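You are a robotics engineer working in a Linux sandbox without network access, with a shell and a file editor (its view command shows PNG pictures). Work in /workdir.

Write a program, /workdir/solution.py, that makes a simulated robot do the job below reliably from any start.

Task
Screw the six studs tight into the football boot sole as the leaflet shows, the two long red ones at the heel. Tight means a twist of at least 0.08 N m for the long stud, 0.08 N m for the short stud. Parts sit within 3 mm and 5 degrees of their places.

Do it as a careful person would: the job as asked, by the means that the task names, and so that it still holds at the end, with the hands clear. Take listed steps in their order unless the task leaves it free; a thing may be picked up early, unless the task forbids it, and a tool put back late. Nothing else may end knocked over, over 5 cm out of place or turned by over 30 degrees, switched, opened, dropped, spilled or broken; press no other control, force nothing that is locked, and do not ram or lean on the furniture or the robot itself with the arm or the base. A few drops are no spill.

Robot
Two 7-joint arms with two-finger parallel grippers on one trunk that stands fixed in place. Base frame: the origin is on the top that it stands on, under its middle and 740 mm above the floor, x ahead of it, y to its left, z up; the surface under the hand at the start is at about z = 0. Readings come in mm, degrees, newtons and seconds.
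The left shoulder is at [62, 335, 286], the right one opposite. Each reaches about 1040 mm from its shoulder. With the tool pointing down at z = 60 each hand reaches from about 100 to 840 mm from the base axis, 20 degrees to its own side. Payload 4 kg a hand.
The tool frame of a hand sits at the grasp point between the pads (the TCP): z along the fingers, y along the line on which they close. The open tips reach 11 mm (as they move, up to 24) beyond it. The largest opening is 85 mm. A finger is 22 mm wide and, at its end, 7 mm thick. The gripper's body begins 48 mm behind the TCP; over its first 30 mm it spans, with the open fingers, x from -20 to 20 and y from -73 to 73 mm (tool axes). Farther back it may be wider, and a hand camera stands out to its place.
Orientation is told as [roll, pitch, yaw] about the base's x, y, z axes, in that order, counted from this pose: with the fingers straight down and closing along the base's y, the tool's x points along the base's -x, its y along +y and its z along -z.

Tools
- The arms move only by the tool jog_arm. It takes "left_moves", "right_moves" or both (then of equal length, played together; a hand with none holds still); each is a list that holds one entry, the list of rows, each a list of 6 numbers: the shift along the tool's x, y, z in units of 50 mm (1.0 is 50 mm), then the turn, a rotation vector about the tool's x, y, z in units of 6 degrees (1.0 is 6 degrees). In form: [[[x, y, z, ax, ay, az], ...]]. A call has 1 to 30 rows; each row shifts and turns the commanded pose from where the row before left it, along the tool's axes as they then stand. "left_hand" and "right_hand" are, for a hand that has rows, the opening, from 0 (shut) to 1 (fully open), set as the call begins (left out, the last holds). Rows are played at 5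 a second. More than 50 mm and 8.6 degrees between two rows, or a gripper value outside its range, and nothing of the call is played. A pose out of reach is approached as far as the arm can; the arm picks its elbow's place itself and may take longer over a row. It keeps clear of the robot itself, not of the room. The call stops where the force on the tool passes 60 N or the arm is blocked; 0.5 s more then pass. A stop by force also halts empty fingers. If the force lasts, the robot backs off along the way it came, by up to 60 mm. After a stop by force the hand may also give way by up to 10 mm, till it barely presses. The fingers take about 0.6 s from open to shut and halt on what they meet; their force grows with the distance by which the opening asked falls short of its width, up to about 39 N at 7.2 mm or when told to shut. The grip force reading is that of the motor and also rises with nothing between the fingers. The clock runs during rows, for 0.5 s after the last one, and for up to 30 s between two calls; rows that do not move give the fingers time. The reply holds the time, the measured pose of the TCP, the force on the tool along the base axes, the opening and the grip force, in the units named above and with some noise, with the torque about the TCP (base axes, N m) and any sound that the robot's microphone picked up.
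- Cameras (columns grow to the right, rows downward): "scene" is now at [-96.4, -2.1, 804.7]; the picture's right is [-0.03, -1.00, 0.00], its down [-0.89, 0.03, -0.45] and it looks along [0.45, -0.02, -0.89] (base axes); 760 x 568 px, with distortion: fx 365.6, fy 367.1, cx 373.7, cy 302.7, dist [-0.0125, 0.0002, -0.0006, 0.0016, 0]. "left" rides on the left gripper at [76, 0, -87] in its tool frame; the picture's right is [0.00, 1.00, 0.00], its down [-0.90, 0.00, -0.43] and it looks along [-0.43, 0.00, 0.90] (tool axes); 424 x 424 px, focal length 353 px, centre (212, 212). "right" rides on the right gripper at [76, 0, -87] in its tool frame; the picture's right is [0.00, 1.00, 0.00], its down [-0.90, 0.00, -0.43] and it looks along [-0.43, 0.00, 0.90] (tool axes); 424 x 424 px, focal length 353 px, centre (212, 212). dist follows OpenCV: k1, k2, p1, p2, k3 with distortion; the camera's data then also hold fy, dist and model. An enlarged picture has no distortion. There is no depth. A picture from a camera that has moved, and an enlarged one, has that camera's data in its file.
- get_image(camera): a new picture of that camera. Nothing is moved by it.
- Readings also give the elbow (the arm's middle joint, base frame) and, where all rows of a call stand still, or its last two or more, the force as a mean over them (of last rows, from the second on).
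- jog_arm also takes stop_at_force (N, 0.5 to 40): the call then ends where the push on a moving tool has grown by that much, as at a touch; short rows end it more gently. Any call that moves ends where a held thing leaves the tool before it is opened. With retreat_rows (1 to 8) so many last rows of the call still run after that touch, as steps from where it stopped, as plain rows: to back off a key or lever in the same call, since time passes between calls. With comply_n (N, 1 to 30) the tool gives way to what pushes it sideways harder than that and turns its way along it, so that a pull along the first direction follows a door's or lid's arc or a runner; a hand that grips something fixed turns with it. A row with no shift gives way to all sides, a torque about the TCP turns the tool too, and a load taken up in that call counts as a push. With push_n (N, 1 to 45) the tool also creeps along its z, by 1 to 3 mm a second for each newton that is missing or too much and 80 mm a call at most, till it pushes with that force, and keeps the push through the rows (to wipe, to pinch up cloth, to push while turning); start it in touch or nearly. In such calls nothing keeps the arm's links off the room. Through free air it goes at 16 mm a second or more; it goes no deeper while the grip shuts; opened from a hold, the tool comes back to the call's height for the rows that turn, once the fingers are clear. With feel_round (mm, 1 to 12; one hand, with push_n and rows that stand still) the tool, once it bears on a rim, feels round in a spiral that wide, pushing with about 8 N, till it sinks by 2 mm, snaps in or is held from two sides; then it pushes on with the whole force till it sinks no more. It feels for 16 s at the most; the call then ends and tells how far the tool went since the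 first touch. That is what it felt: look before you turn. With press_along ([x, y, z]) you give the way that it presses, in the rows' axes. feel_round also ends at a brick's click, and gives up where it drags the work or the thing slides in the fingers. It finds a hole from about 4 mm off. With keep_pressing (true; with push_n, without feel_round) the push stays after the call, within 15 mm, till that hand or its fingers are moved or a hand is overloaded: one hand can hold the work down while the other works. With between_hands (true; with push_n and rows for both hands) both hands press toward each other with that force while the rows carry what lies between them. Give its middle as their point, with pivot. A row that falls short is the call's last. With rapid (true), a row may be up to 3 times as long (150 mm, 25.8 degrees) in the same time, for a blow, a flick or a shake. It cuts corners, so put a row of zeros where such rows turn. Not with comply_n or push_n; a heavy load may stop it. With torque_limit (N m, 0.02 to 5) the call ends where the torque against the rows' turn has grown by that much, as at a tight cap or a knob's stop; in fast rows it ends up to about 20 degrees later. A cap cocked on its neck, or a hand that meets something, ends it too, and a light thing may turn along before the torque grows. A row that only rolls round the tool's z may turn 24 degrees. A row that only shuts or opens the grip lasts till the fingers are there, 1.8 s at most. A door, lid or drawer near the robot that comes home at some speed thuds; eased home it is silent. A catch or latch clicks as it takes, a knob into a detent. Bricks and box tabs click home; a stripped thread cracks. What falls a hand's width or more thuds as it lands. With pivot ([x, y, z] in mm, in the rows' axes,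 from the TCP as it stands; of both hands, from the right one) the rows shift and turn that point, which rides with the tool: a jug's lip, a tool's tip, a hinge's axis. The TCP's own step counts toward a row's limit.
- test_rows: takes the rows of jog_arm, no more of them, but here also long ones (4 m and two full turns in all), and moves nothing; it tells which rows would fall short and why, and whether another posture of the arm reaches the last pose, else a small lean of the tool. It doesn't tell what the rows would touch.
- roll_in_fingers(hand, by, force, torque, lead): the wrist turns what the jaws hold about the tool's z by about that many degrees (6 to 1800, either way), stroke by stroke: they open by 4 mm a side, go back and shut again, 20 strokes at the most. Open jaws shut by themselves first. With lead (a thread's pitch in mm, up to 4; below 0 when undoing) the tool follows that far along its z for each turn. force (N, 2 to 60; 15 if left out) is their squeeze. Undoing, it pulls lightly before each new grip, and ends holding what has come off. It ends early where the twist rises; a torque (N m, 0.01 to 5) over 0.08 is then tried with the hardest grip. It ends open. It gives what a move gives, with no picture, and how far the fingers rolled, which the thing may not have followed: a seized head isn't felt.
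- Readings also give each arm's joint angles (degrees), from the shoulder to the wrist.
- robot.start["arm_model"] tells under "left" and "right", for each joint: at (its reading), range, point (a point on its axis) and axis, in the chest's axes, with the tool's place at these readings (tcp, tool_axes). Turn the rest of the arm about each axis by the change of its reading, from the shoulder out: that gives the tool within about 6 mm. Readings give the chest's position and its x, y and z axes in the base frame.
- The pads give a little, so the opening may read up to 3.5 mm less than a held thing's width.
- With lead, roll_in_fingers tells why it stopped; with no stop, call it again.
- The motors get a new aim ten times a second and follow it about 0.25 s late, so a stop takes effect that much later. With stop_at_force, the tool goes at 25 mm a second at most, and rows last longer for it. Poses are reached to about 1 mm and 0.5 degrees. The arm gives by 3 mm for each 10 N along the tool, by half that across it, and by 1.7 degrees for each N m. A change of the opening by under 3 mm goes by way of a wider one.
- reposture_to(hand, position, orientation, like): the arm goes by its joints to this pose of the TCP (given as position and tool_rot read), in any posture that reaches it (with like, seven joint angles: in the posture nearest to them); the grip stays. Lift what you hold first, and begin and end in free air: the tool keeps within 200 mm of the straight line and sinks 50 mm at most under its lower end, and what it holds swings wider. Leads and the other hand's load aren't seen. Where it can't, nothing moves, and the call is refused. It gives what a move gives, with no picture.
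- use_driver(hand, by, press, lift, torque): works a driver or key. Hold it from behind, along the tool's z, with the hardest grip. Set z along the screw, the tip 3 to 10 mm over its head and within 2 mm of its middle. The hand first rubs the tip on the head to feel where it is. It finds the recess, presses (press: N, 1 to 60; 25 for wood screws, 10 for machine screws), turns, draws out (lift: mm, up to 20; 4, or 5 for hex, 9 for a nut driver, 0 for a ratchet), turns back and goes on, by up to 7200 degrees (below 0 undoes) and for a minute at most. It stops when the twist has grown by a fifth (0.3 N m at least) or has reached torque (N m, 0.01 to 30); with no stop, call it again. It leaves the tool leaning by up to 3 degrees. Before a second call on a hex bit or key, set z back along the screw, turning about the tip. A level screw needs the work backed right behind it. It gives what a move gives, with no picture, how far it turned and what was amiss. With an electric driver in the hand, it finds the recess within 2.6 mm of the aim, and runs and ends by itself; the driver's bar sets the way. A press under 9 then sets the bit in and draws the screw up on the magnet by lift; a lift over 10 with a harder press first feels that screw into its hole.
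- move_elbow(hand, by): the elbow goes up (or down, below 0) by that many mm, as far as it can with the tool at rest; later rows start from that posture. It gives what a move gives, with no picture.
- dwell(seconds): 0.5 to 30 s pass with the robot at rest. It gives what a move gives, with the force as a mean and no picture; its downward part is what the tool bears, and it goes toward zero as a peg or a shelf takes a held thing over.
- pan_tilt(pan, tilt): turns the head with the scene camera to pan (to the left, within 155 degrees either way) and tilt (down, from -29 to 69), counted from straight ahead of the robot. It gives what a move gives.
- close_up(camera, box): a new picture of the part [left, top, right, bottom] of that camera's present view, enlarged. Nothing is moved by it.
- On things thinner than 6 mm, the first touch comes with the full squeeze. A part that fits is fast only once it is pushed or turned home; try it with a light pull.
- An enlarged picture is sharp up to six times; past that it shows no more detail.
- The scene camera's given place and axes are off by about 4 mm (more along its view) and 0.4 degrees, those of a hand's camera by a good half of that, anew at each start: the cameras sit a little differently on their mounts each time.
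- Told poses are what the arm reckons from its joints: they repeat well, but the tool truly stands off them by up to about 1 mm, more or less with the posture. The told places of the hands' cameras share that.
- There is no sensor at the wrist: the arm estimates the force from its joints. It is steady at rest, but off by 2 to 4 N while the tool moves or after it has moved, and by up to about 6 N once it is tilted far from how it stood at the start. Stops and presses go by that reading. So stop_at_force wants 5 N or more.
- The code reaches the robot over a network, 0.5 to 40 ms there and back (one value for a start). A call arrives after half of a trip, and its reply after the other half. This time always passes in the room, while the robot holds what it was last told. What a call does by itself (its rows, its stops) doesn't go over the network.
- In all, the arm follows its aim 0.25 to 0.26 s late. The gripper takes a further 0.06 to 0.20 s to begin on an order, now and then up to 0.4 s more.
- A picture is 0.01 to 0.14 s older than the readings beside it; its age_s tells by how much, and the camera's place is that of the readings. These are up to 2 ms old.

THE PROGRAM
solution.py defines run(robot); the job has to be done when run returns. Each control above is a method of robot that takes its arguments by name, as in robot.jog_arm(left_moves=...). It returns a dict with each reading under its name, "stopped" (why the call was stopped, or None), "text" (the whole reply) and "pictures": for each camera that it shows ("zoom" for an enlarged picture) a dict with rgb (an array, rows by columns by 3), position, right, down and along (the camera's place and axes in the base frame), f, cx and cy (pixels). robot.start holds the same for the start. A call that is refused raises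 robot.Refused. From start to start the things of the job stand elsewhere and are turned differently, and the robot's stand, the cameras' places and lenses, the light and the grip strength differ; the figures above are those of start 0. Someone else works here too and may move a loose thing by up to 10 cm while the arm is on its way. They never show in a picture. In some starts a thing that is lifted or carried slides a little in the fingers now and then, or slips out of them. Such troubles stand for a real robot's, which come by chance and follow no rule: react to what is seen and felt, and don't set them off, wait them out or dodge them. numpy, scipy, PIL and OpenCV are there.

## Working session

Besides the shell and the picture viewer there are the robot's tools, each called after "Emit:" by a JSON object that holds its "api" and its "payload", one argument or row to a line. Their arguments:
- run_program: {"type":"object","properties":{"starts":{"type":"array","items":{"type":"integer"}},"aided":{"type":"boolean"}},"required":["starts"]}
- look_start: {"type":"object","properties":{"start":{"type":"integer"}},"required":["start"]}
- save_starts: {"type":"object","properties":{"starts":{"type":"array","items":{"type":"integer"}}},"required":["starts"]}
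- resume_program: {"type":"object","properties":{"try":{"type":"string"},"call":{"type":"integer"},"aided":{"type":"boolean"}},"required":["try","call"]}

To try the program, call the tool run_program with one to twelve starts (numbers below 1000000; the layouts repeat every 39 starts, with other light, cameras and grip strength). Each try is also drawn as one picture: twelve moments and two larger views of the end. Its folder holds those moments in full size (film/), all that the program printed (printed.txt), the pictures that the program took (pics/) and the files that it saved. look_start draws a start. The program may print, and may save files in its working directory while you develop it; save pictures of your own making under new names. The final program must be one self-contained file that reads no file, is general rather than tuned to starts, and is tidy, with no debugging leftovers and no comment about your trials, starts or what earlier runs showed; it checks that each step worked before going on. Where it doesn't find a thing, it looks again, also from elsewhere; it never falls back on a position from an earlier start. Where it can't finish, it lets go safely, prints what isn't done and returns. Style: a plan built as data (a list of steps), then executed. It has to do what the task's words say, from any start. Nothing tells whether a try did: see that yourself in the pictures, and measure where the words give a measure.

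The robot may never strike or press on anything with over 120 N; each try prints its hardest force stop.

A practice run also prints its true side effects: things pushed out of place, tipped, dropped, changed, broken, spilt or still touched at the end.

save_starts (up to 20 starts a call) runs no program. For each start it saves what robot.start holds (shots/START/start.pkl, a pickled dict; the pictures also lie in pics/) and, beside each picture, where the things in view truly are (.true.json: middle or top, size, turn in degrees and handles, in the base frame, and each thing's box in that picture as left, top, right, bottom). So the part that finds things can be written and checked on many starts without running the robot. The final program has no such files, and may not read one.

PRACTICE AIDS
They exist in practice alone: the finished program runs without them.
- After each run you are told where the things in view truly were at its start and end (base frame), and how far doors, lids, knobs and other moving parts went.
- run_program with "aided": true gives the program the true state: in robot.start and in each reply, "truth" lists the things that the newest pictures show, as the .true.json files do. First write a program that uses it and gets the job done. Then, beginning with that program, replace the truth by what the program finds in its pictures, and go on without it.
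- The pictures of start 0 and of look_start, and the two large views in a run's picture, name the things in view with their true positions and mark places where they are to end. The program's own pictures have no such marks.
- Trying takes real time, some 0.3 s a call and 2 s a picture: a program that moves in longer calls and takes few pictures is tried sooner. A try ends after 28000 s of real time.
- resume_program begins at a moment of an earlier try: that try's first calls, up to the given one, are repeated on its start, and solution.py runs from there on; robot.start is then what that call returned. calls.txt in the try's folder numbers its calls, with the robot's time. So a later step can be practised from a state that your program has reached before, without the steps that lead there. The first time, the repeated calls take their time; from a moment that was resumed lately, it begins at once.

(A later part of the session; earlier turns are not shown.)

View /workdir/pics/m.png

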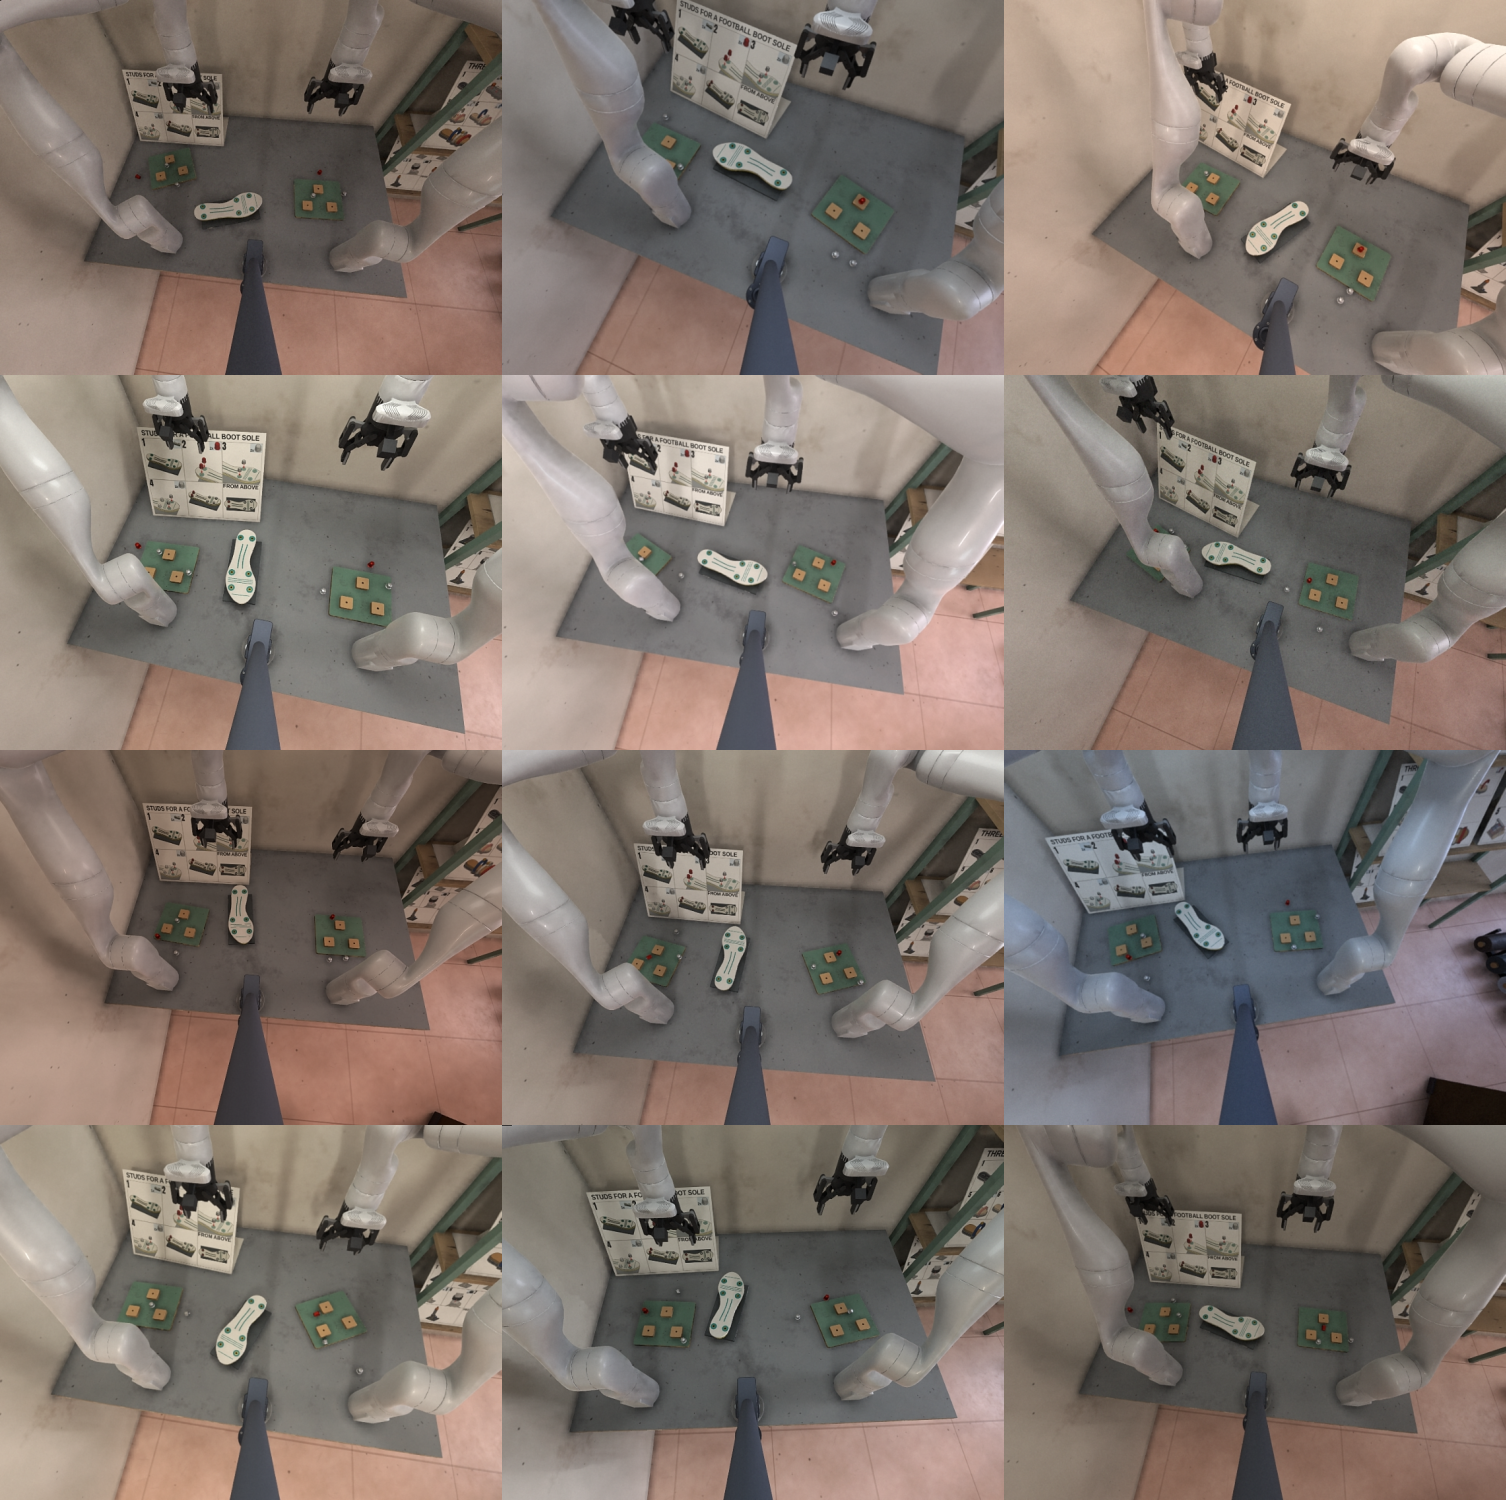

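```bash
cd /workdir; mkdir -p dev; cat > dev/base.py <<'EOF'
import numpy as np, cv2, pickle
from scipy.spatial.transform import Rotation as Rot
R0 = np.diag([-1.0, 1.0, -1.0])
def rot_of(rpy): return Rot.from_euler('xyz', rpy, degrees=True).as_matrix() @ R0
def rpy_of(R): return Rot.from_matrix(R @ R0).as_euler('xyz', degrees=True)
class Bot:
    def __init__(s, robot):
        s.r = robot; s.last = robot.start; s.n = 0
    def pose(s, h): return np.array(s.last[h+'_position'], float), rot_of(s.last[h+'_tool_rot'])
    def call(s, name, **k):
        o = getattr(s.r, name)(**k)
        if 'left_position' in o: s.last = o
        return o
    def rows(s, p, R, q, Q, step=45., turn=8.):
        rv = Rot.from_matrix(R.T @ Q).as_rotvec()
        n = int(max(1, np.ceil(np.linalg.norm(q-p)/step), np.ceil(np.degrees(np.linalg.norm(rv))/turn)))
        out = []
        for i in range(n):
            Ri = R @ Rot.from_rotvec(rv*i/n).as_matrix()
            out.append([float(v) for v in (*(Ri.T @ (q-p)/n/50), *(np.degrees(rv)/n/6))])
        return out
    def move(s, h, q, Q=None, step=45., turn=8., grip=None, **k):
        p, R = s.pose(h); Q = R if Q is None else Q
        rows = s.rows(p, R, np.array(q, float), Q, step, turn)
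        if grip is not None: k[h+'_hand'] = grip
        for i in range(0, len(rows), 30):
            o = s.call('jog_arm', **{h+'_moves': [rows[i:i+30]]}, **k)
            if o['stopped']: print('STOP', o['stopped']); break
        p, R = s.pose(h)
        print(h, 'goal', np.round(q,1), np.round(rpy_of(Q),1), 'at', p, np.round(rpy_of(R),1), 'F', o[h+'_wrist_force'], 'w', o[h+'_grip_width'], o[h+'_joint angles'])
        return o
def project(pic, P):
    d = np.asarray(P, float) - pic['position']
    x, y, z = d @ pic['right'], d @ pic['down'], d @ pic['along']
    return np.stack([pic['cx'] + pic['f']*x/z, pic['cy'] + pic.get('fy', pic['f'])*y/z], -1)
EOF
cat dev/base.py - > solution.py <<'EOF'
def run(robot):
    b = Bot(robot)
    o = b.move('left', [250, 368, 120], rot_of([0,0,0]))
    print(o['text']); print(o.keys(), o['pictures'].keys())
    o = b.call('close_up', camera='scene', box=[180,95,390,245]); print(o['text']); print({k:v for k,v in o['pictures']['zoom'].items() if k!='rgb'}, o['pictures']['zoom']['rgb'].shape)
    o = b.move('left', [250, 368, 70])
    pic = o['pictures']['left']
    u = project(pic, [250,368,21])
    o = b.call('close_up', camera='left', box=[int(u[0]-50),int(u[1]-50),int(u[0]+50),int(u[1]+50)]); print(o['text']); print({k:v for k,v in o['pictures']['zoom'].items() if k!='rgb'}, o['pictures']['zoom']['rgb'].shape)
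    o = b.move('right', [352, -445, 70], rot_of([0,0,90]))
    pic = o['pictures']['right']
    u = project(pic, [352,-445,18])
    o = b.call('close_up', camera='right', box=[int(u[0]-50),int(u[1]-50),int(u[0]+50),int(u[1]+50)])
    o = b.move('left', [371, 269, 70])
    pic = o['pictures']['left']
    u = project(pic, [371,269,19])
    o = b.call('close_up', camera='left', box=[int(u[0]-50),int(u[1]-50),int(u[0]+50),int(u[1]+50)])
    o = b.move('left', [306, 57, 250])
    o = b.move('left', [380, 85, 120])
    o = b.call('close_up', camera='left', box=[112,100,312,300])
    o = b.move('left', [350, 177, 250], rot_of([0,-30,0]))
    o = b.call('close_up', camera='left', box=[0,0,424,424])
    o = b.call('get_image', camera='scene'); print(o['text'])
EOF
```

```text
(no output)
```

Emit:
{"api": "run_program", "payload": {
  "starts": [0],
  "aided": true
}}

```text
start 0: the program crashed; ended at 6 s after 3 calls; force stops 0; side effects: none; picture: runs/004_start0/film.png
truly, at the start (base frame, mm): boot sole middle [306.0, 57.0, 29.0], turned 20.0 degrees; long stud middle [352.0, -445.0, 18.0], turned 177.0 degrees; long stud middle [250.0, 368.0, 21.0], turned -10.0 degrees; short stud middle [185.0, 207.0, 10.0], turned 174.0 degrees; short stud middle [187.0, -286.0, 10.0], turned -131.0 degrees; short stud middle [371.0, 269.0, 19.0], turned -104.0 degrees; short stud middle [224.0, -459.0, 19.0], turned -175.0 degrees; second stud board middle [310.0, -401.0, 11.0], turned -91.0 degrees; studding leaflet middle [620.0, 177.0, 133.0], turned -92.0 degrees; stud board middle [323.0, 298.0, 11.0], turned -87.0 degrees
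truly, at the end (base frame, mm): boot sole middle [306.0, 57.0, 29.0], turned 20.0 degrees; long stud middle [352.0, -445.0, 18.0], turned 177.0 degrees; long stud middle [250.0, 368.0, 21.0], turned -10.0 degrees; short stud middle [185.0, 207.0, 10.0], turned 174.0 degrees; short stud middle [187.0, -286.0, 10.0], turned -131.0 degrees; short stud middle [371.0, 269.0, 19.0], turned -104.0 degrees; short stud middle [224.0, -459.0, 19.0], turned -175.0 degrees; stud board middle [323.0, 298.0, 11.0], turned -87.0 degrees; second stud board middle [310.0, -401.0, 11.0], turned -91.0 degrees; studding leaflet middle [620.0, 177.0, 133.0], turned -92.0 degrees
left goal [250 368 120] [0. 0. 0.] at [250.1 368.2 119.9] [-0.2  0.   0. ] F [0.9, -0.4, 0.8] w 85.3 [-56.0, 10.2, -48.9, 144.1, 15.1, 30.0, 174.5]
t: 4.1
left_position: [250.1, 368.2, 119.9]
left_tool_rot: [-0.2, 0.0, 0.0]
left_wrist_force: [0.9, -0.4, 0.8]
left_ft_torque: [0.18, -0.11, -0.01]
left_grip_width: 85.3
left_grip_force: 0.1
left_joint angles: [-56.0, 10.2, -48.9, 144.1, 15.1, 30.0, 174.5]
left_elbow: [93.0, 392.0, 701.0]
right_position: [498.3, -362.3, 296.0]
right_tool_rot: [0.0, -0.1, 0.0]
right_wrist_force: [0.0, 0.5, 0.2]
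right_ft_torque: [-0.06, 0.04, -0.05]
right_grip_width: 85.3
right_grip_force: 0.0
right_joint angles: [38.2, 28.3, 67.2, 87.4, -26.2, 81.6, -149.7]
right_elbow: [227.1, -211.0, 654.0]
left joints allow a turn about the tool's z of: [100.0, -360.0]
chest position: [0.1, 0.1, 285.8]
chest axes: [[1.0, 0.0, 0.0], [0.0, 1.0, 0.0], [0.0, 0.0, 1.0]]
head pan, tilt: [-1.9, 63.1]
dict_keys(['stopped', 'text', 't', 'left_position', 'left_tool_rot', 'left_wrist_force', 'left_ft_torque', 'left_grip_width', 'left_grip_force', 'left_joint angles', 'left_elbow', 'right_position', 'right_tool_rot', 'right_wrist_force', 'right_ft_torque', 'right_grip_width', 'right_grip_force', 'right_joint angles', 'right_elbow', "left joints allow a turn about the tool's z of", 'chest position', 'chest axes', 'head pan, tilt', 'truth', 'pictures']) dict_keys([])
3.58 times; it has an f, cx and cy of its own
{'position': array([-96.4,  -2.2, 804.7]), 'right': array([-0.0332, -0.9994,  0.    ]), 'down': array([-0.8912,  0.0296, -0.4526]), 'along': array([ 0.4524, -0.015 , -0.8917]), 'f': 1310.2, 'cx': 701.6, 'cy': 760.8, 'age_s': 0.086} (568, 760, 3)
STOP stopped in row 1 (left hand): the arm was blocked (upper arm on something outside); the commanded pose is now the measured one
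left goal [250 368  70] [-0.2  0.   0. ] at [248.7 368.8 113.2] [ 1.2  0.2 -1. ] F [-0.3, 0.7, 0.1] w 85.3 [-60.7, 14.9, -58.9, 144.9, 28.3, 30.5, 158.6]
Traceback (most recent call last):
  File "solution.py", line 42, in run
    pic = o['pictures']['left']
          ~~~~~~~~~~~~~^^^^^^^^
KeyError: 'left'
```

View /workdir/runs/004_start0/film.png

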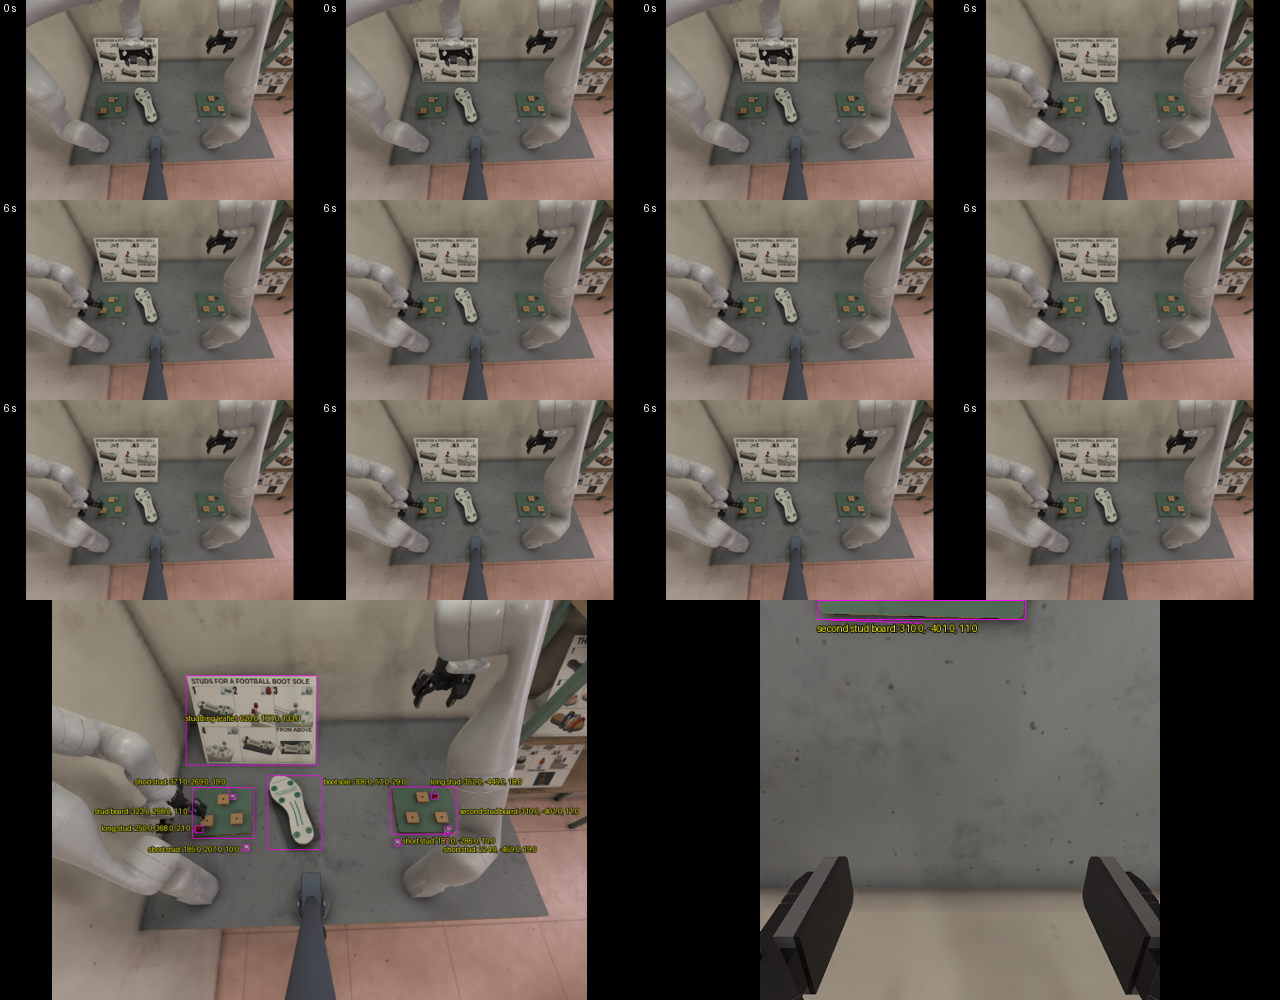

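```bash
cd /workdir; ls -R runs/004_start0; cat runs/004_start0/calls.txt
```

```text
runs/004_start0:
calls.txt
film
film.png
pics
printed.txt
solution.py

runs/004_start0/film:
00_0s.png
01_0s.png
02_0s.png
03_6s.png
04_6s.png
05_6s.png
06_6s.png
07_6s.png
08_6s.png
09_6s.png
10_6s.png
11_6s.png

runs/004_start0/pics:
000_left.json
000_left.png
000_right.json
000_right.png
000_scene.json
000_scene.png
002_zoom.json
002_zoom.png
1 4.1 s jog_arm
2 4.1 s close_up
3 6.1 s jog_arm
```

View /workdir/runs/004_start0/pics/002_zoom.png

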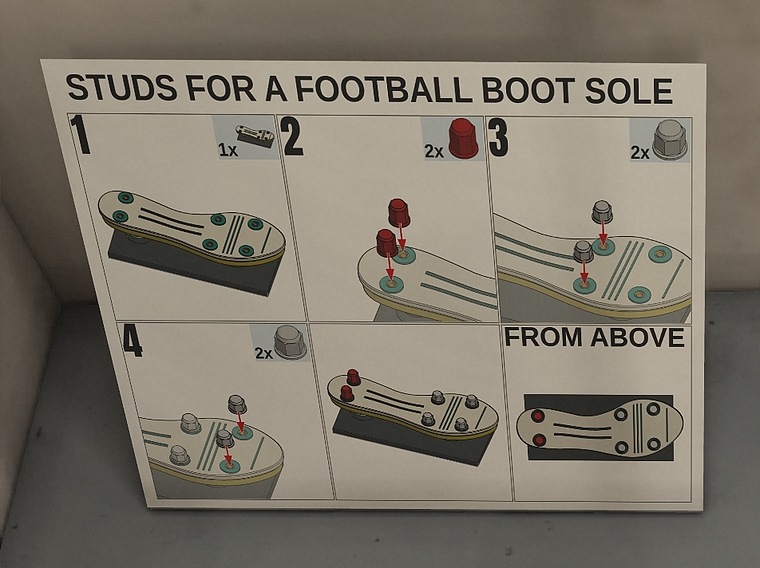

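```bash
cd /workdir; cat >> dev/base.py <<'EOF'
def zoom(b, h, P, half=40):
    pic = b.call('get_image', camera=h)['pictures'][h]
    u = project(pic, P)
    o = b.call('close_up', camera=h, box=[int(u[0]-half),int(u[1]-half),int(u[0]+half),int(u[1]+half)])
    print(o['text'], {k:v for k,v in o['pictures']['zoom'].items() if k!='rgb'}, o['pictures']['zoom']['rgb'].shape)
    return o['pictures']['zoom']
EOF
cat dev/base.py - > solution.py <<'EOF'
def run(robot):
    b = Bot(robot)
    o = b.move('right', [352, -445, 200], rot_of([0,0,90]))
    o = b.move('right', [352, -445, 70], rot_of([0,0,90]))
    zoom(b,'right',[352,-445,18],36)
    o = b.move('right', [352, -445, 70], rot_of([0,0,0]))
    zoom(b,'right',[352,-445,18],36)
    o = b.move('right', [450, -345, 300], rot_of([0,0,0]))
    o = b.move('left', [371, 269, 200], rot_of([0,0,0]))
    o = b.move('left', [371, 269, 70])
    zoom(b,'left',[371,269,19],36)
    o = b.move('left', [371, 269, 200], rot_of([0,0,0]))
    o = b.move('left', [380, 85, 200])
    o = b.move('left', [380, 85, 110])
    zoom(b,'left',[380,85,58],100)
    o = b.move('left', [400, 177, 250], rot_of([0,-35,0]))
    zoom(b,'left',[600,177,133],150)
    o = b.move('left', [340, 200, 330], rot_of([0,0,0]))
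    o = b.call('close_up', camera='scene', box=[180,95,390,245])
    o = b.move('left', [400, 60, 330], rot_of([0,0,0]))
    o = b.call('close_up', camera='scene', box=[180,260,300,350])
    o = b.call('get_image', camera='scene'); print(o['text'], o.keys())
EOF
```

```text
(no output)
```

Emit:
{"api": "run_program", "payload": {
  "starts": [0],
  "aided": true
}}

```text
start 0: the program ran to its end; ended at 22 s after 25 calls; force stops 0; side effects: none; picture: runs/005_start0/film.png
truly, at the start (base frame, mm): boot sole middle [306.0, 57.0, 29.0], turned 20.0 degrees; long stud middle [352.0, -445.0, 18.0], turned 177.0 degrees; long stud middle [250.0, 368.0, 21.0], turned -10.0 degrees; short stud middle [185.0, 207.0, 10.0], turned 174.0 degrees; short stud middle [187.0, -286.0, 10.0], turned -131.0 degrees; short stud middle [371.0, 269.0, 19.0], turned -104.0 degrees; short stud middle [224.0, -459.0, 19.0], turned -175.0 degrees; second stud board middle [310.0, -401.0, 11.0], turned -91.0 degrees; studding leaflet middle [620.0, 177.0, 133.0], turned -92.0 degrees; stud board middle [323.0, 298.0, 11.0], turned -87.0 degrees
truly, at the end (base frame, mm): boot sole middle [306.0, 57.0, 29.0], turned 20.0 degrees; long stud middle [352.0, -445.0, 18.0], turned 177.0 degrees; long stud middle [250.0, 368.0, 21.0], turned -10.0 degrees; short stud middle [185.0, 207.0, 10.0], turned 174.0 degrees; short stud middle [187.0, -286.0, 10.0], turned -131.0 degrees; short stud middle [371.0, 269.0, 19.0], turned -104.0 degrees; short stud middle [224.0, -459.0, 19.0], turned -175.0 degrees; second stud board middle [310.0, -401.0, 11.0], turned -91.0 degrees; studding leaflet middle [620.0, 177.0, 133.0], turned -92.0 degrees; stud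 board middle [323.0, 298.0, 11.0], turned -87.0 degrees
 156.7]), 'right': array([ 0.0013,  1.    , -0.0045]), 'down': array([9.016e-01, 8.000e-04, 4.326e-01]), 'along': array([ 0.4326, -0.0046, -0.9016]), 'f': 2078.4, 'cx': 217.9, 'cy': 94.2, 'age_s': 0.08} (424, 424, 3)
right goal [ 450 -345  300] [0. 0. 0.] at [ 449.5 -345.6  300.2] [-0.4 -0.1 -0. ] F [-1.4, -0.7, -2.0] w 85.3 [53.6, 27.3, 83.7, 95.9, -27.2, 81.6, -146.4]
left goal [371 269 200] [0. 0. 0.] at [370.8 268.9 200. ] [0. 0. 0.] F [1.0, -0.2, 1.6] w 85.3 [-2.2, 10.0, -15.0, 117.9, 3.2, 52.5, 165.4]
left goal [371 269  70] [0. 0. 0.] at [371.  268.9  70. ] [-0.1  0.1 -0.1] F [0.6, 0.3, 1.5] w 85.3 [1.9, 26.7, -11.6, 128.7, 11.8, 25.7, 157.1]
5.89 times; it has an f, cx and cy of its own {'position': array([295.4, 269. , 156.7]), 'right': array([ 7.0e-04,  1.0e+00, -2.4e-03]), 'down': array([9.035e-01, 3.000e-04, 4.287e-01]), 'along': array([ 0.4287, -0.0025, -0.9034]), 'f': 2078.4, 'cx': 212.0, 'cy': 94.2, 'age_s': 0.077} (424, 424, 3)
left goal [371 269 200] [0. 0. 0.] at [371.1 269.5 200.2] [-0.1 -0.2  0. ] F [-0.3, 0.9, 0.4] w 85.3 [-5.4, 10.1, -18.6, 117.9, 4.0, 52.4, 164.7]
left goal [380  85 200] [-0.1 -0.2  0. ] at [380.1  84.6 198.5] [0.  0.1 0. ] F [-0.8, 0.9, -0.8] w 85.3 [21.0, 21.5, -21.9, 103.3, 9.3, 57.1, 133.4]
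left goal [380  85 110] [0.  0.1 0. ] at [380.1  85.1 110.8] [ 0.   0.1 -0.1] F [-0.1, 0.3, 0.6] w 85.3 [23.0, 29.8, -19.7, 110.4, 14.3, 42.2, 129.1]
2.12 times; it has an f, cx and cy of its own {'position': array([304.5,  85.2, 197.5]), 'right': array([ 0.0011,  1.    , -0.0014]), 'down': array([ 9.040e-01, -4.000e-04,  4.276e-01]), 'along': array([ 0.4276, -0.0017, -0.904 ]), 'f': 748.2, 'cx': 212.0, 'cy': 171.7, 'age_s': 0.086} (424, 424, 3)
left goal [400 177 250] [  0. -35.   0.] at [399.3 176.6 250.7] [ -0.  -35.1   0.3] F [-0.9, 1.6, -2.7] w 85.3 [31.6, -2.1, -11.3, 132.1, 47.2, 31.9, 99.7]
1.41 times; it has an f, cx and cy of its own {'position': array([286.8, 176.2, 277.7]), 'right': array([-0.0054,  1.    , -0.001 ]), 'down': array([0.4917, 0.0036, 0.8708]), 'along': array([ 0.8708,  0.0042, -0.4917]), 'f': 498.8, 'cx': 213.4, 'cy': 172.4, 'age_s': 0.086} (424, 424, 3)
left goal [340 200 330] [0. 0. 0.] at [340.6 200.6 329.3] [-0.  -0.2 -0.3] F [0.3, 0.3, 0.4] w 85.3 [36.0, -0.2, 11.4, 102.6, 0.1, 77.4, 155.6]
left goal [400  60 330] [0. 0. 0.] at [399.6  59.6 329.4] [0.4 0.1 0.4] F [-1.8, 1.4, 0.7] w 85.3 [44.6, 17.3, 8.5, 81.8, -2.2, 81.5, 143.5]
taken dict_keys(['stopped', 'text', 'taken', 'truth', 'pictures'])
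```

```bash
cd /workdir; cat runs/005_start0/printed.txt | head -8; ls runs/005_start0/pics; python3 -c "
import cv2,numpy as np,glob
f=sorted(glob.glob('runs/005_start0/pics/*.png'))[3:]
ims=[cv2.imread(x) for x in f if cv2.imread(x).shape[0]==424]
print(len(ims))
ims+= [ims[0]*0]*(12-len(ims))
cv2.imwrite('pics/m.png',np.vstack([np.hstack(ims[i*4:i*4+4]) for i in range(3)]))
"
```

```text
right goal [ 352 -445  200] [ 0.  0. 90.] at [ 352.6 -445.3  200.2] [ 0.2 -0.3 90.2] F [-1.5, -1.0, -0.7] w 85.3 [19.8, 11.1, 48.9, 119.6, -10.5, 53.8, -54.8]
right goal [ 352 -445   70] [ 0.  0. 90.] at [ 351.5 -445.5   69.9] [ 0.1  0.3 89.8] F [-0.5, 0.4, 0.5] w 85.3 [4.6, 28.4, 34.8, 130.6, -32.7, 29.5, -34.2]
5.89 times; it has an f, cx and cy of its own {'position': array([ 350.4, -520.3,  157.5]), 'right': array([-1.    ,  0.0032,  0.0016]), 'down': array([0.0035, 0.905 , 0.4254]), 'along': array([-0.    ,  0.4254, -0.905 ]), 'f': 2078.4, 'cx': 235.6, 'cy': 100.1, 'age_s': 0.095} (424, 424, 3)
right goal [ 352 -445   70] [0. 0. 0.] at [ 352.2 -444.6   69.7] [-0.2 -0.2 -0.1] F [-1.0, -1.7, -0.2] w 85.3 [20.8, 36.7, 59.8, 131.2, -52.1, 40.7, -102.8]
5.89 times; it has an f, cx and cy of its own {'position': array([ 275.4, -443.9,  156.7]), 'right': array([ 0.0013,  1.    , -0.0045]), 'down': array([9.016e-01, 8.000e-04, 4.326e-01]), 'along': array([ 0.4326, -0.0046, -0.9016]), 'f': 2078.4, 'cx': 217.9, 'cy': 94.2, 'age_s': 0.08} (424, 424, 3)
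right goal [ 450 -345  300] [0. 0. 0.] at [ 449.5 -345.6  300.2] [-0.4 -0.1 -0. ] F [-1.4, -0.7, -2.0] w 85.3 [53.6, 27.3, 83.7, 95.9, -27.2, 81.6, -146.4]
left goal [371 269 200] [0. 0. 0.] at [370.8 268.9 200. ] [0. 0. 0.] F [1.0, -0.2, 1.6] w 85.3 [-2.2, 10.0, -15.0, 117.9, 3.2, 52.5, 165.4]
left goal [371 269  70] [0. 0. 0.] at [371.  268.9  70. ] [-0.1  0.1 -0.1] F [0.6, 0.3, 1.5] w 85.3 [1.9, 26.7, -11.6, 128.7, 11.8, 25.7, 157.1]
000_left.json
000_left.png
000_right.json
000_right.png
000_scene.json
000_scene.png
003_right.json
003_right.png
004_zoom.json
004_zoom.png
007_right.json
007_right.png
008_zoom.json
008_zoom.png
013_left.json
013_left.png
014_zoom.json
014_zoom.png
018_left.json
018_left.png
019_zoom.json
019_zoom.png
022_left.json
022_left.png
023_zoom.json
023_zoom.png
025_zoom.json
025_zoom.png
027_zoom.json
027_zoom.png
028_scene.json
028_scene.png
10
```

View /workdir/pics/m.png

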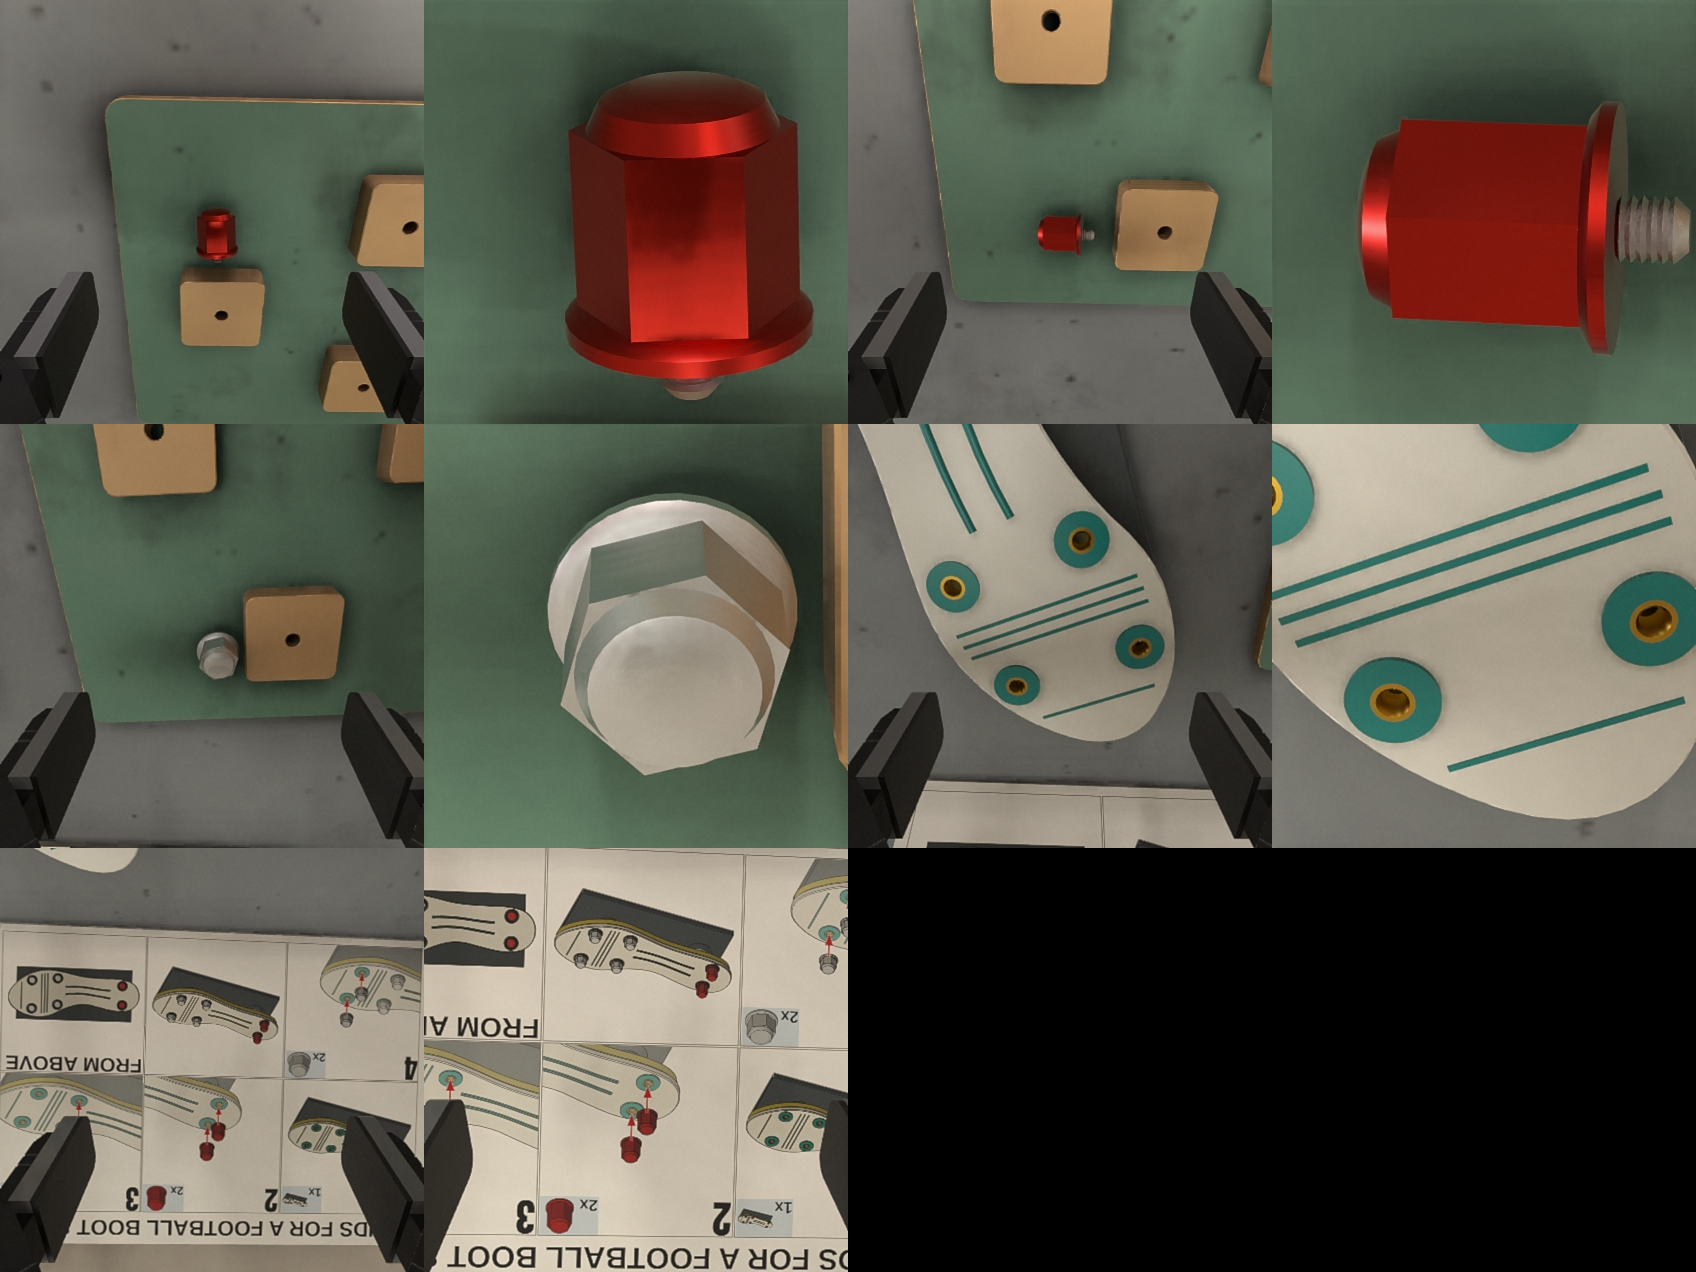

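```bash
cd /workdir; cat > dev/top.py <<'EOF'
import pickle,cv2,numpy as np,json,sys
def proj(pic,P):
    d=np.asarray(P,float)-pic['position']; z=d@pic['along']; x=d@pic['right']/z; y=d@pic['down']/z
    if 'dist' in pic:
        k1,k2,p1,p2,k3=pic['dist']; r=x*x+y*y; g=1+k1*r+k2*r*r+k3*r**3
        x,y=x*g+2*p1*x*y+p2*(r+2*x*x), y*g+p1*(r+2*y*y)+2*p2*x*y
    return np.stack([pic['cx']+pic['f']*x,pic['cy']+pic.get('fy',pic['f'])*y],-1)
if __name__=='__main__':
  ims=[]
  for s in map(int,sys.argv[1:]):
    d=pickle.load(open(f'shots/{s}/start.pkl','rb')); pic=d['pictures']['scene']
    X,Y=np.meshgrid(np.arange(900,-200,-4.),np.arange(1000,-900,-4.),indexing='ij')
    uv=proj(pic,np.stack([X,Y,X*0],-1)).astype(np.float32)
    im=cv2.remap(pic['rgb'][...,::-1].copy(),uv[...,0],uv[...,1],cv2.INTER_LINEAR)
    for y in range(-800,1000,200): cv2.line(im,(int((1000-y)/4),0),(int((1000-y)/4),8),(0,255,255)); cv2.putText(im,str(y),(int((1000-y)/4)-12,18),0,.3,(0,255,255))
    for x in range(0,900,200): cv2.line(im,(0,int((900-x)/4)),(8,int((900-x)/4)),(0,255,255)); cv2.putText(im,str(x),(10,int((900-x)/4)),0,.3,(0,255,255))
    cv2.putText(im,str(s),(440,265),0,.5,(0,0,255)); ims.append(im)
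  cv2.imwrite('pics/m.png',np.vstack([np.hstack(ims[i:i+3]) for i in range(0,len(ims),3)]))
EOF
python3 dev/top.py 0 1 3 7 15 16 23 34 37 8 12 26
python3 -c "
import cv2,numpy as np
ims=[np.hstack([cv2.imread(f'shots/{s}/pics/000_{h}.png')[240:424] for h in ('left','right')]) for s in range(1,7)]
cv2.imwrite('pics/m2.png',np.vstack([np.hstack(ims[i*2:i*2+2]) for i in range(3)]))
import pickle
for s in range(0,8):
    d=pickle.load(open(f'shots/{s}/start.pkl','rb'))
    print([(d['pictures'][h]['f'],d['pictures'][h]['cx'],d['pictures'][h].get('dist')) for h in ('left','right','scene')], d['pictures']['scene']['position'], d['arm_model']['left']['point'][0], d['arm_model']['right']['point'][0])
"
```

```text
[(352.9, 212.0, None), (352.9, 212.0, None), (365.6, 373.7, array([-0.0125,  0.0002, -0.0006,  0.0016,  0.    ]))] [-96.4  -2.1 804.7] [60.0, 330.0, -128.3] [60.0, -330.0, -128.3]
[(352.9, 212.0, None), (352.9, 212.0, None), (396.4, 373.7, array([-0.0125,  0.0002, -0.0006,  0.0016,  0.    ]))] [-90.1  15.2 812.9] [60.0, 330.0, -128.3] [60.0, -330.0, -128.3]
[(352.9, 212.0, None), (352.9, 212.0, None), (311.9, 373.7, array([-0.0125,  0.0002, -0.0006,  0.0016,  0.    ]))] [-99.2   6.8 802.6] [60.0, 330.0, -128.3] [60.0, -330.0, -128.3]
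[(352.9, 212.0, None), (352.9, 212.0, None), (401.1, 373.7, array([-0.0125,  0.0002, -0.0006,  0.0016,  0.    ]))] [-107.7   21.   798.8] [60.0, 330.0, -128.3] [60.0, -330.0, -128.3]
[(352.9, 212.0, None), (352.9, 212.0, None), (357.5, 373.7, array([-0.0125,  0.0002, -0.0006,  0.0016,  0.    ]))] [-101.2   32.1  808. ] [60.0, 330.0, -128.3] [60.0, -330.0, -128.3]
[(352.9, 212.0, None), (352.9, 212.0, None), (376.2, 373.7, array([-0.0125,  0.0002, -0.0006,  0.0016,  0.    ]))] [-101.5   12.1  801.4] [60.0, 330.0, -128.3] [60.0, -330.0, -128.3]
[(352.9, 212.0, None), (352.9, 212.0, None), (336.4, 373.7, array([-0.0125,  0.0002, -0.0006,  0.0016,  0.    ]))] [-102.2    8.9  800.5] [60.0, 330.0, -128.3] [60.0, -330.0, -128.3]
[(352.9, 212.0, None), (352.9, 212.0, None), (329.1, 373.7, array([-0.0125,  0.0002, -0.0006,  0.0016,  0.    ]))] [-107.1   18.8  798.6] [60.0, 330.0, -128.3] [60.0, -330.0, -128.3]
```

View /workdir/pics/m.png

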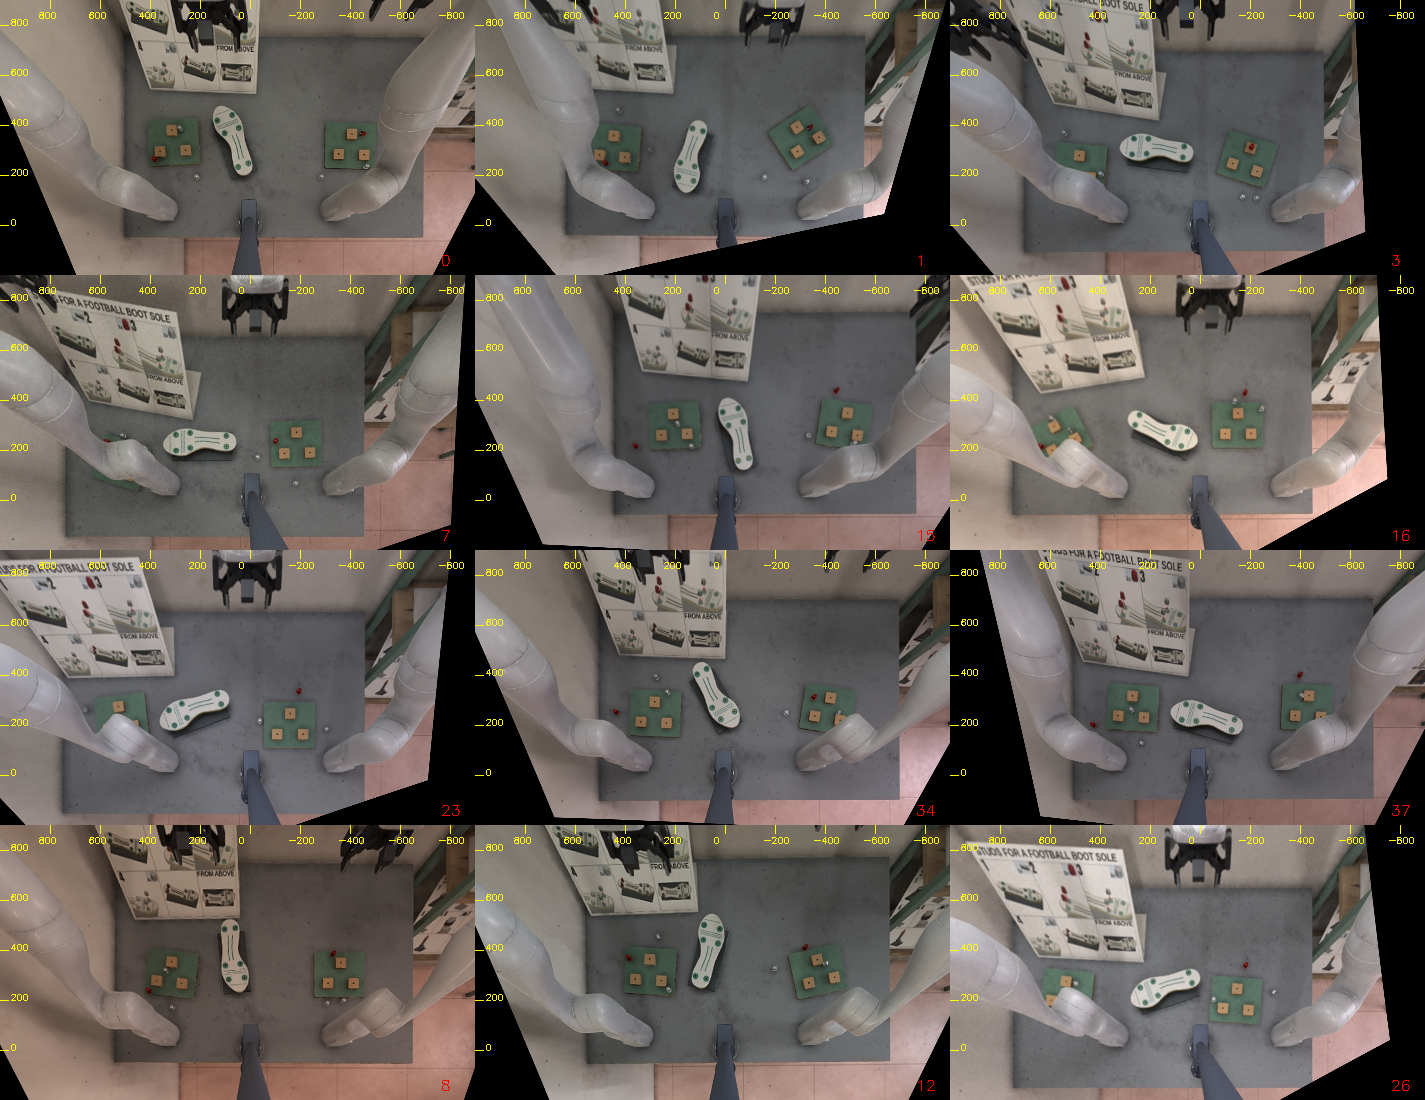

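View /workdir/pics/m2.png

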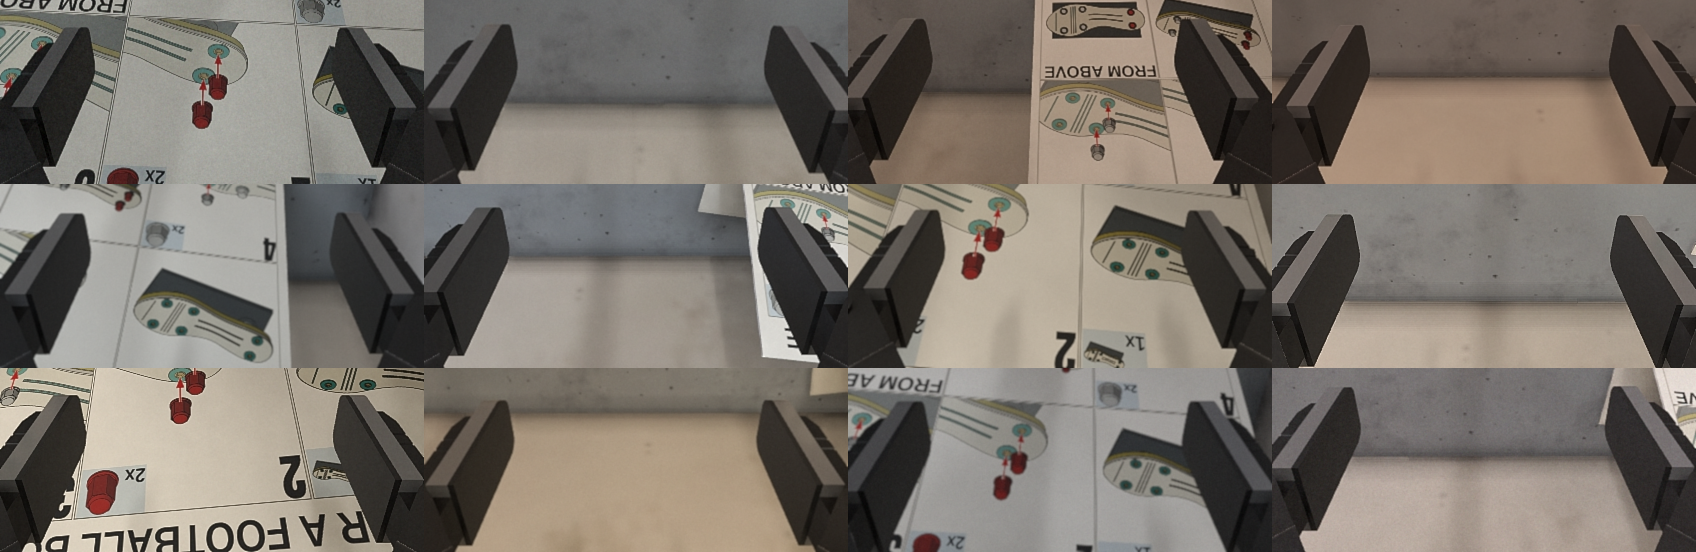

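```bash
cd /workdir; cat >> dev/base.py <<'EOF'
def aim(zdir, xhint):
    z=np.array(zdir,float); z/=np.linalg.norm(z); x=np.array(xhint,float); x-=z*(x@z); x/=np.linalg.norm(x)
    return np.column_stack([x,np.cross(z,x),z])
def repost(b,h,p,R,like=None):
    k={} if like is None else {'like':like}
    try:
        o=b.call('reposture_to',hand=h,position=[float(v) for v in p],orientation=[float(v) for v in rpy_of(R)],**k)
        print('repost',h,np.round(p),o['t'],o['stopped'],o[h+'_position'],o[h+'_tool_rot'],o[h+'_joint angles'])
        return o
    except b.r.Refused as e: print('REFUSED',e)
EOF
cat dev/base.py - > solution.py <<'EOF'
def run(robot):
    b = Bot(robot); D=[]
    def snap(tag,h,P=None,half=36,box=None):
        pic = b.call('get_image', camera=h)['pictures'][h] if P is None and box is None else None
        if P is not None:
            p,R=b.pose(h); cam=p+R@[76,0,-87]
            pic0=dict(position=cam,right=R@[0,1,0],down=R@[-0.903,0,-0.43],along=R@[-0.43,0,0.903],f=352.9,cx=212,cy=212)
            u=project(pic0,P)+[8,7]; box=[int(u[0]-half),int(u[1]-half),int(u[0]+half),int(u[1]+half)]
        if box is not None: pic=b.call('close_up',camera=h,box=box)['pictures']['zoom']
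        D.append((tag,h,pic,{k:v for k,v in b.last.items() if k not in('pictures','truth')}))
    o=b.move('left',[400,60,250],rot_of([0,0,0]))
    o=repost(b,'right',[400,-130,290],aim([0,1,-0.3],[0,0,1]))
    print(o['text'])
    snap('side','right')
    o=b.move('left',[400,60,250],rot_of([0,0,80]))
    snap('side','right')
    o=b.move('left',[400,60,250],grip=0.2)
    snap('side','right')
    o=repost(b,'right',[450,-300,290],rot_of([0,0,0]))
    o=b.move('left',[400,60,250],rot_of([0,0,0]))
    for g in (1,0.7,0.5,0.35,0.25,0.17,0.0):
        o=b.call('jog_arm',left_moves=[[[0]*6]*4],left_hand=g); print(g,o['t'],o['left_grip_width'],o['left_grip_force'])
        snap('pad','left',box=[0,0,424,424]) if g>0.4 else snap('pad','left',box=[120,180,320,380])
    b.move('left',[400,60,250],grip=1)
    snap('sole','left')
    b.move('left',[330,60,230]); snap('sole','left')
    b.move('left',[280,60,230]); snap('sole','left')
    b.move('left',[380,85,120]); snap('sole','left'); snap('sock','left',[401,62,58]); snap('sock','left',[384,118,58])
    b.move('left',[380,85,120],rot_of([0,0,-90])); snap('sole','left'); snap('sock','left',[401,62,58]); snap('sock','left',[384,118,58])
    b.move('left',[371,269,200],rot_of([0,0,-90]))
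    snap('board','left')
    b.move('left',[371,269,70]); snap('short','left',[371,269,19])
    b.move('left',[371,269,70],rot_of([0,0,0])); snap('short','left',[371,269,19]);  snap('hole','left',[363,300,21])
    b.move('left',[390,269,60],rot_of([0,-35,0])); snap('short','left',[371,269,19])
    b.move('left',[400,269,250],rot_of([0,0,0]))
    b.move('right',[352,-445,200],rot_of([0,0,0])); snap('board','right')
    b.move('right',[352,-445,70]); snap('long','right',[352,-445,18],40)
    b.move('right',[352,-445,70],rot_of([0,0,60])); snap('long','right',[352,-445,18],40)
    b.move('right',[352,-445,70],rot_of([0,0,120])); snap('long','right',[352,-445,18],40)
    pickle.dump(D,open('geo.pkl','wb'))
EOF
```

```text
(no output)
```

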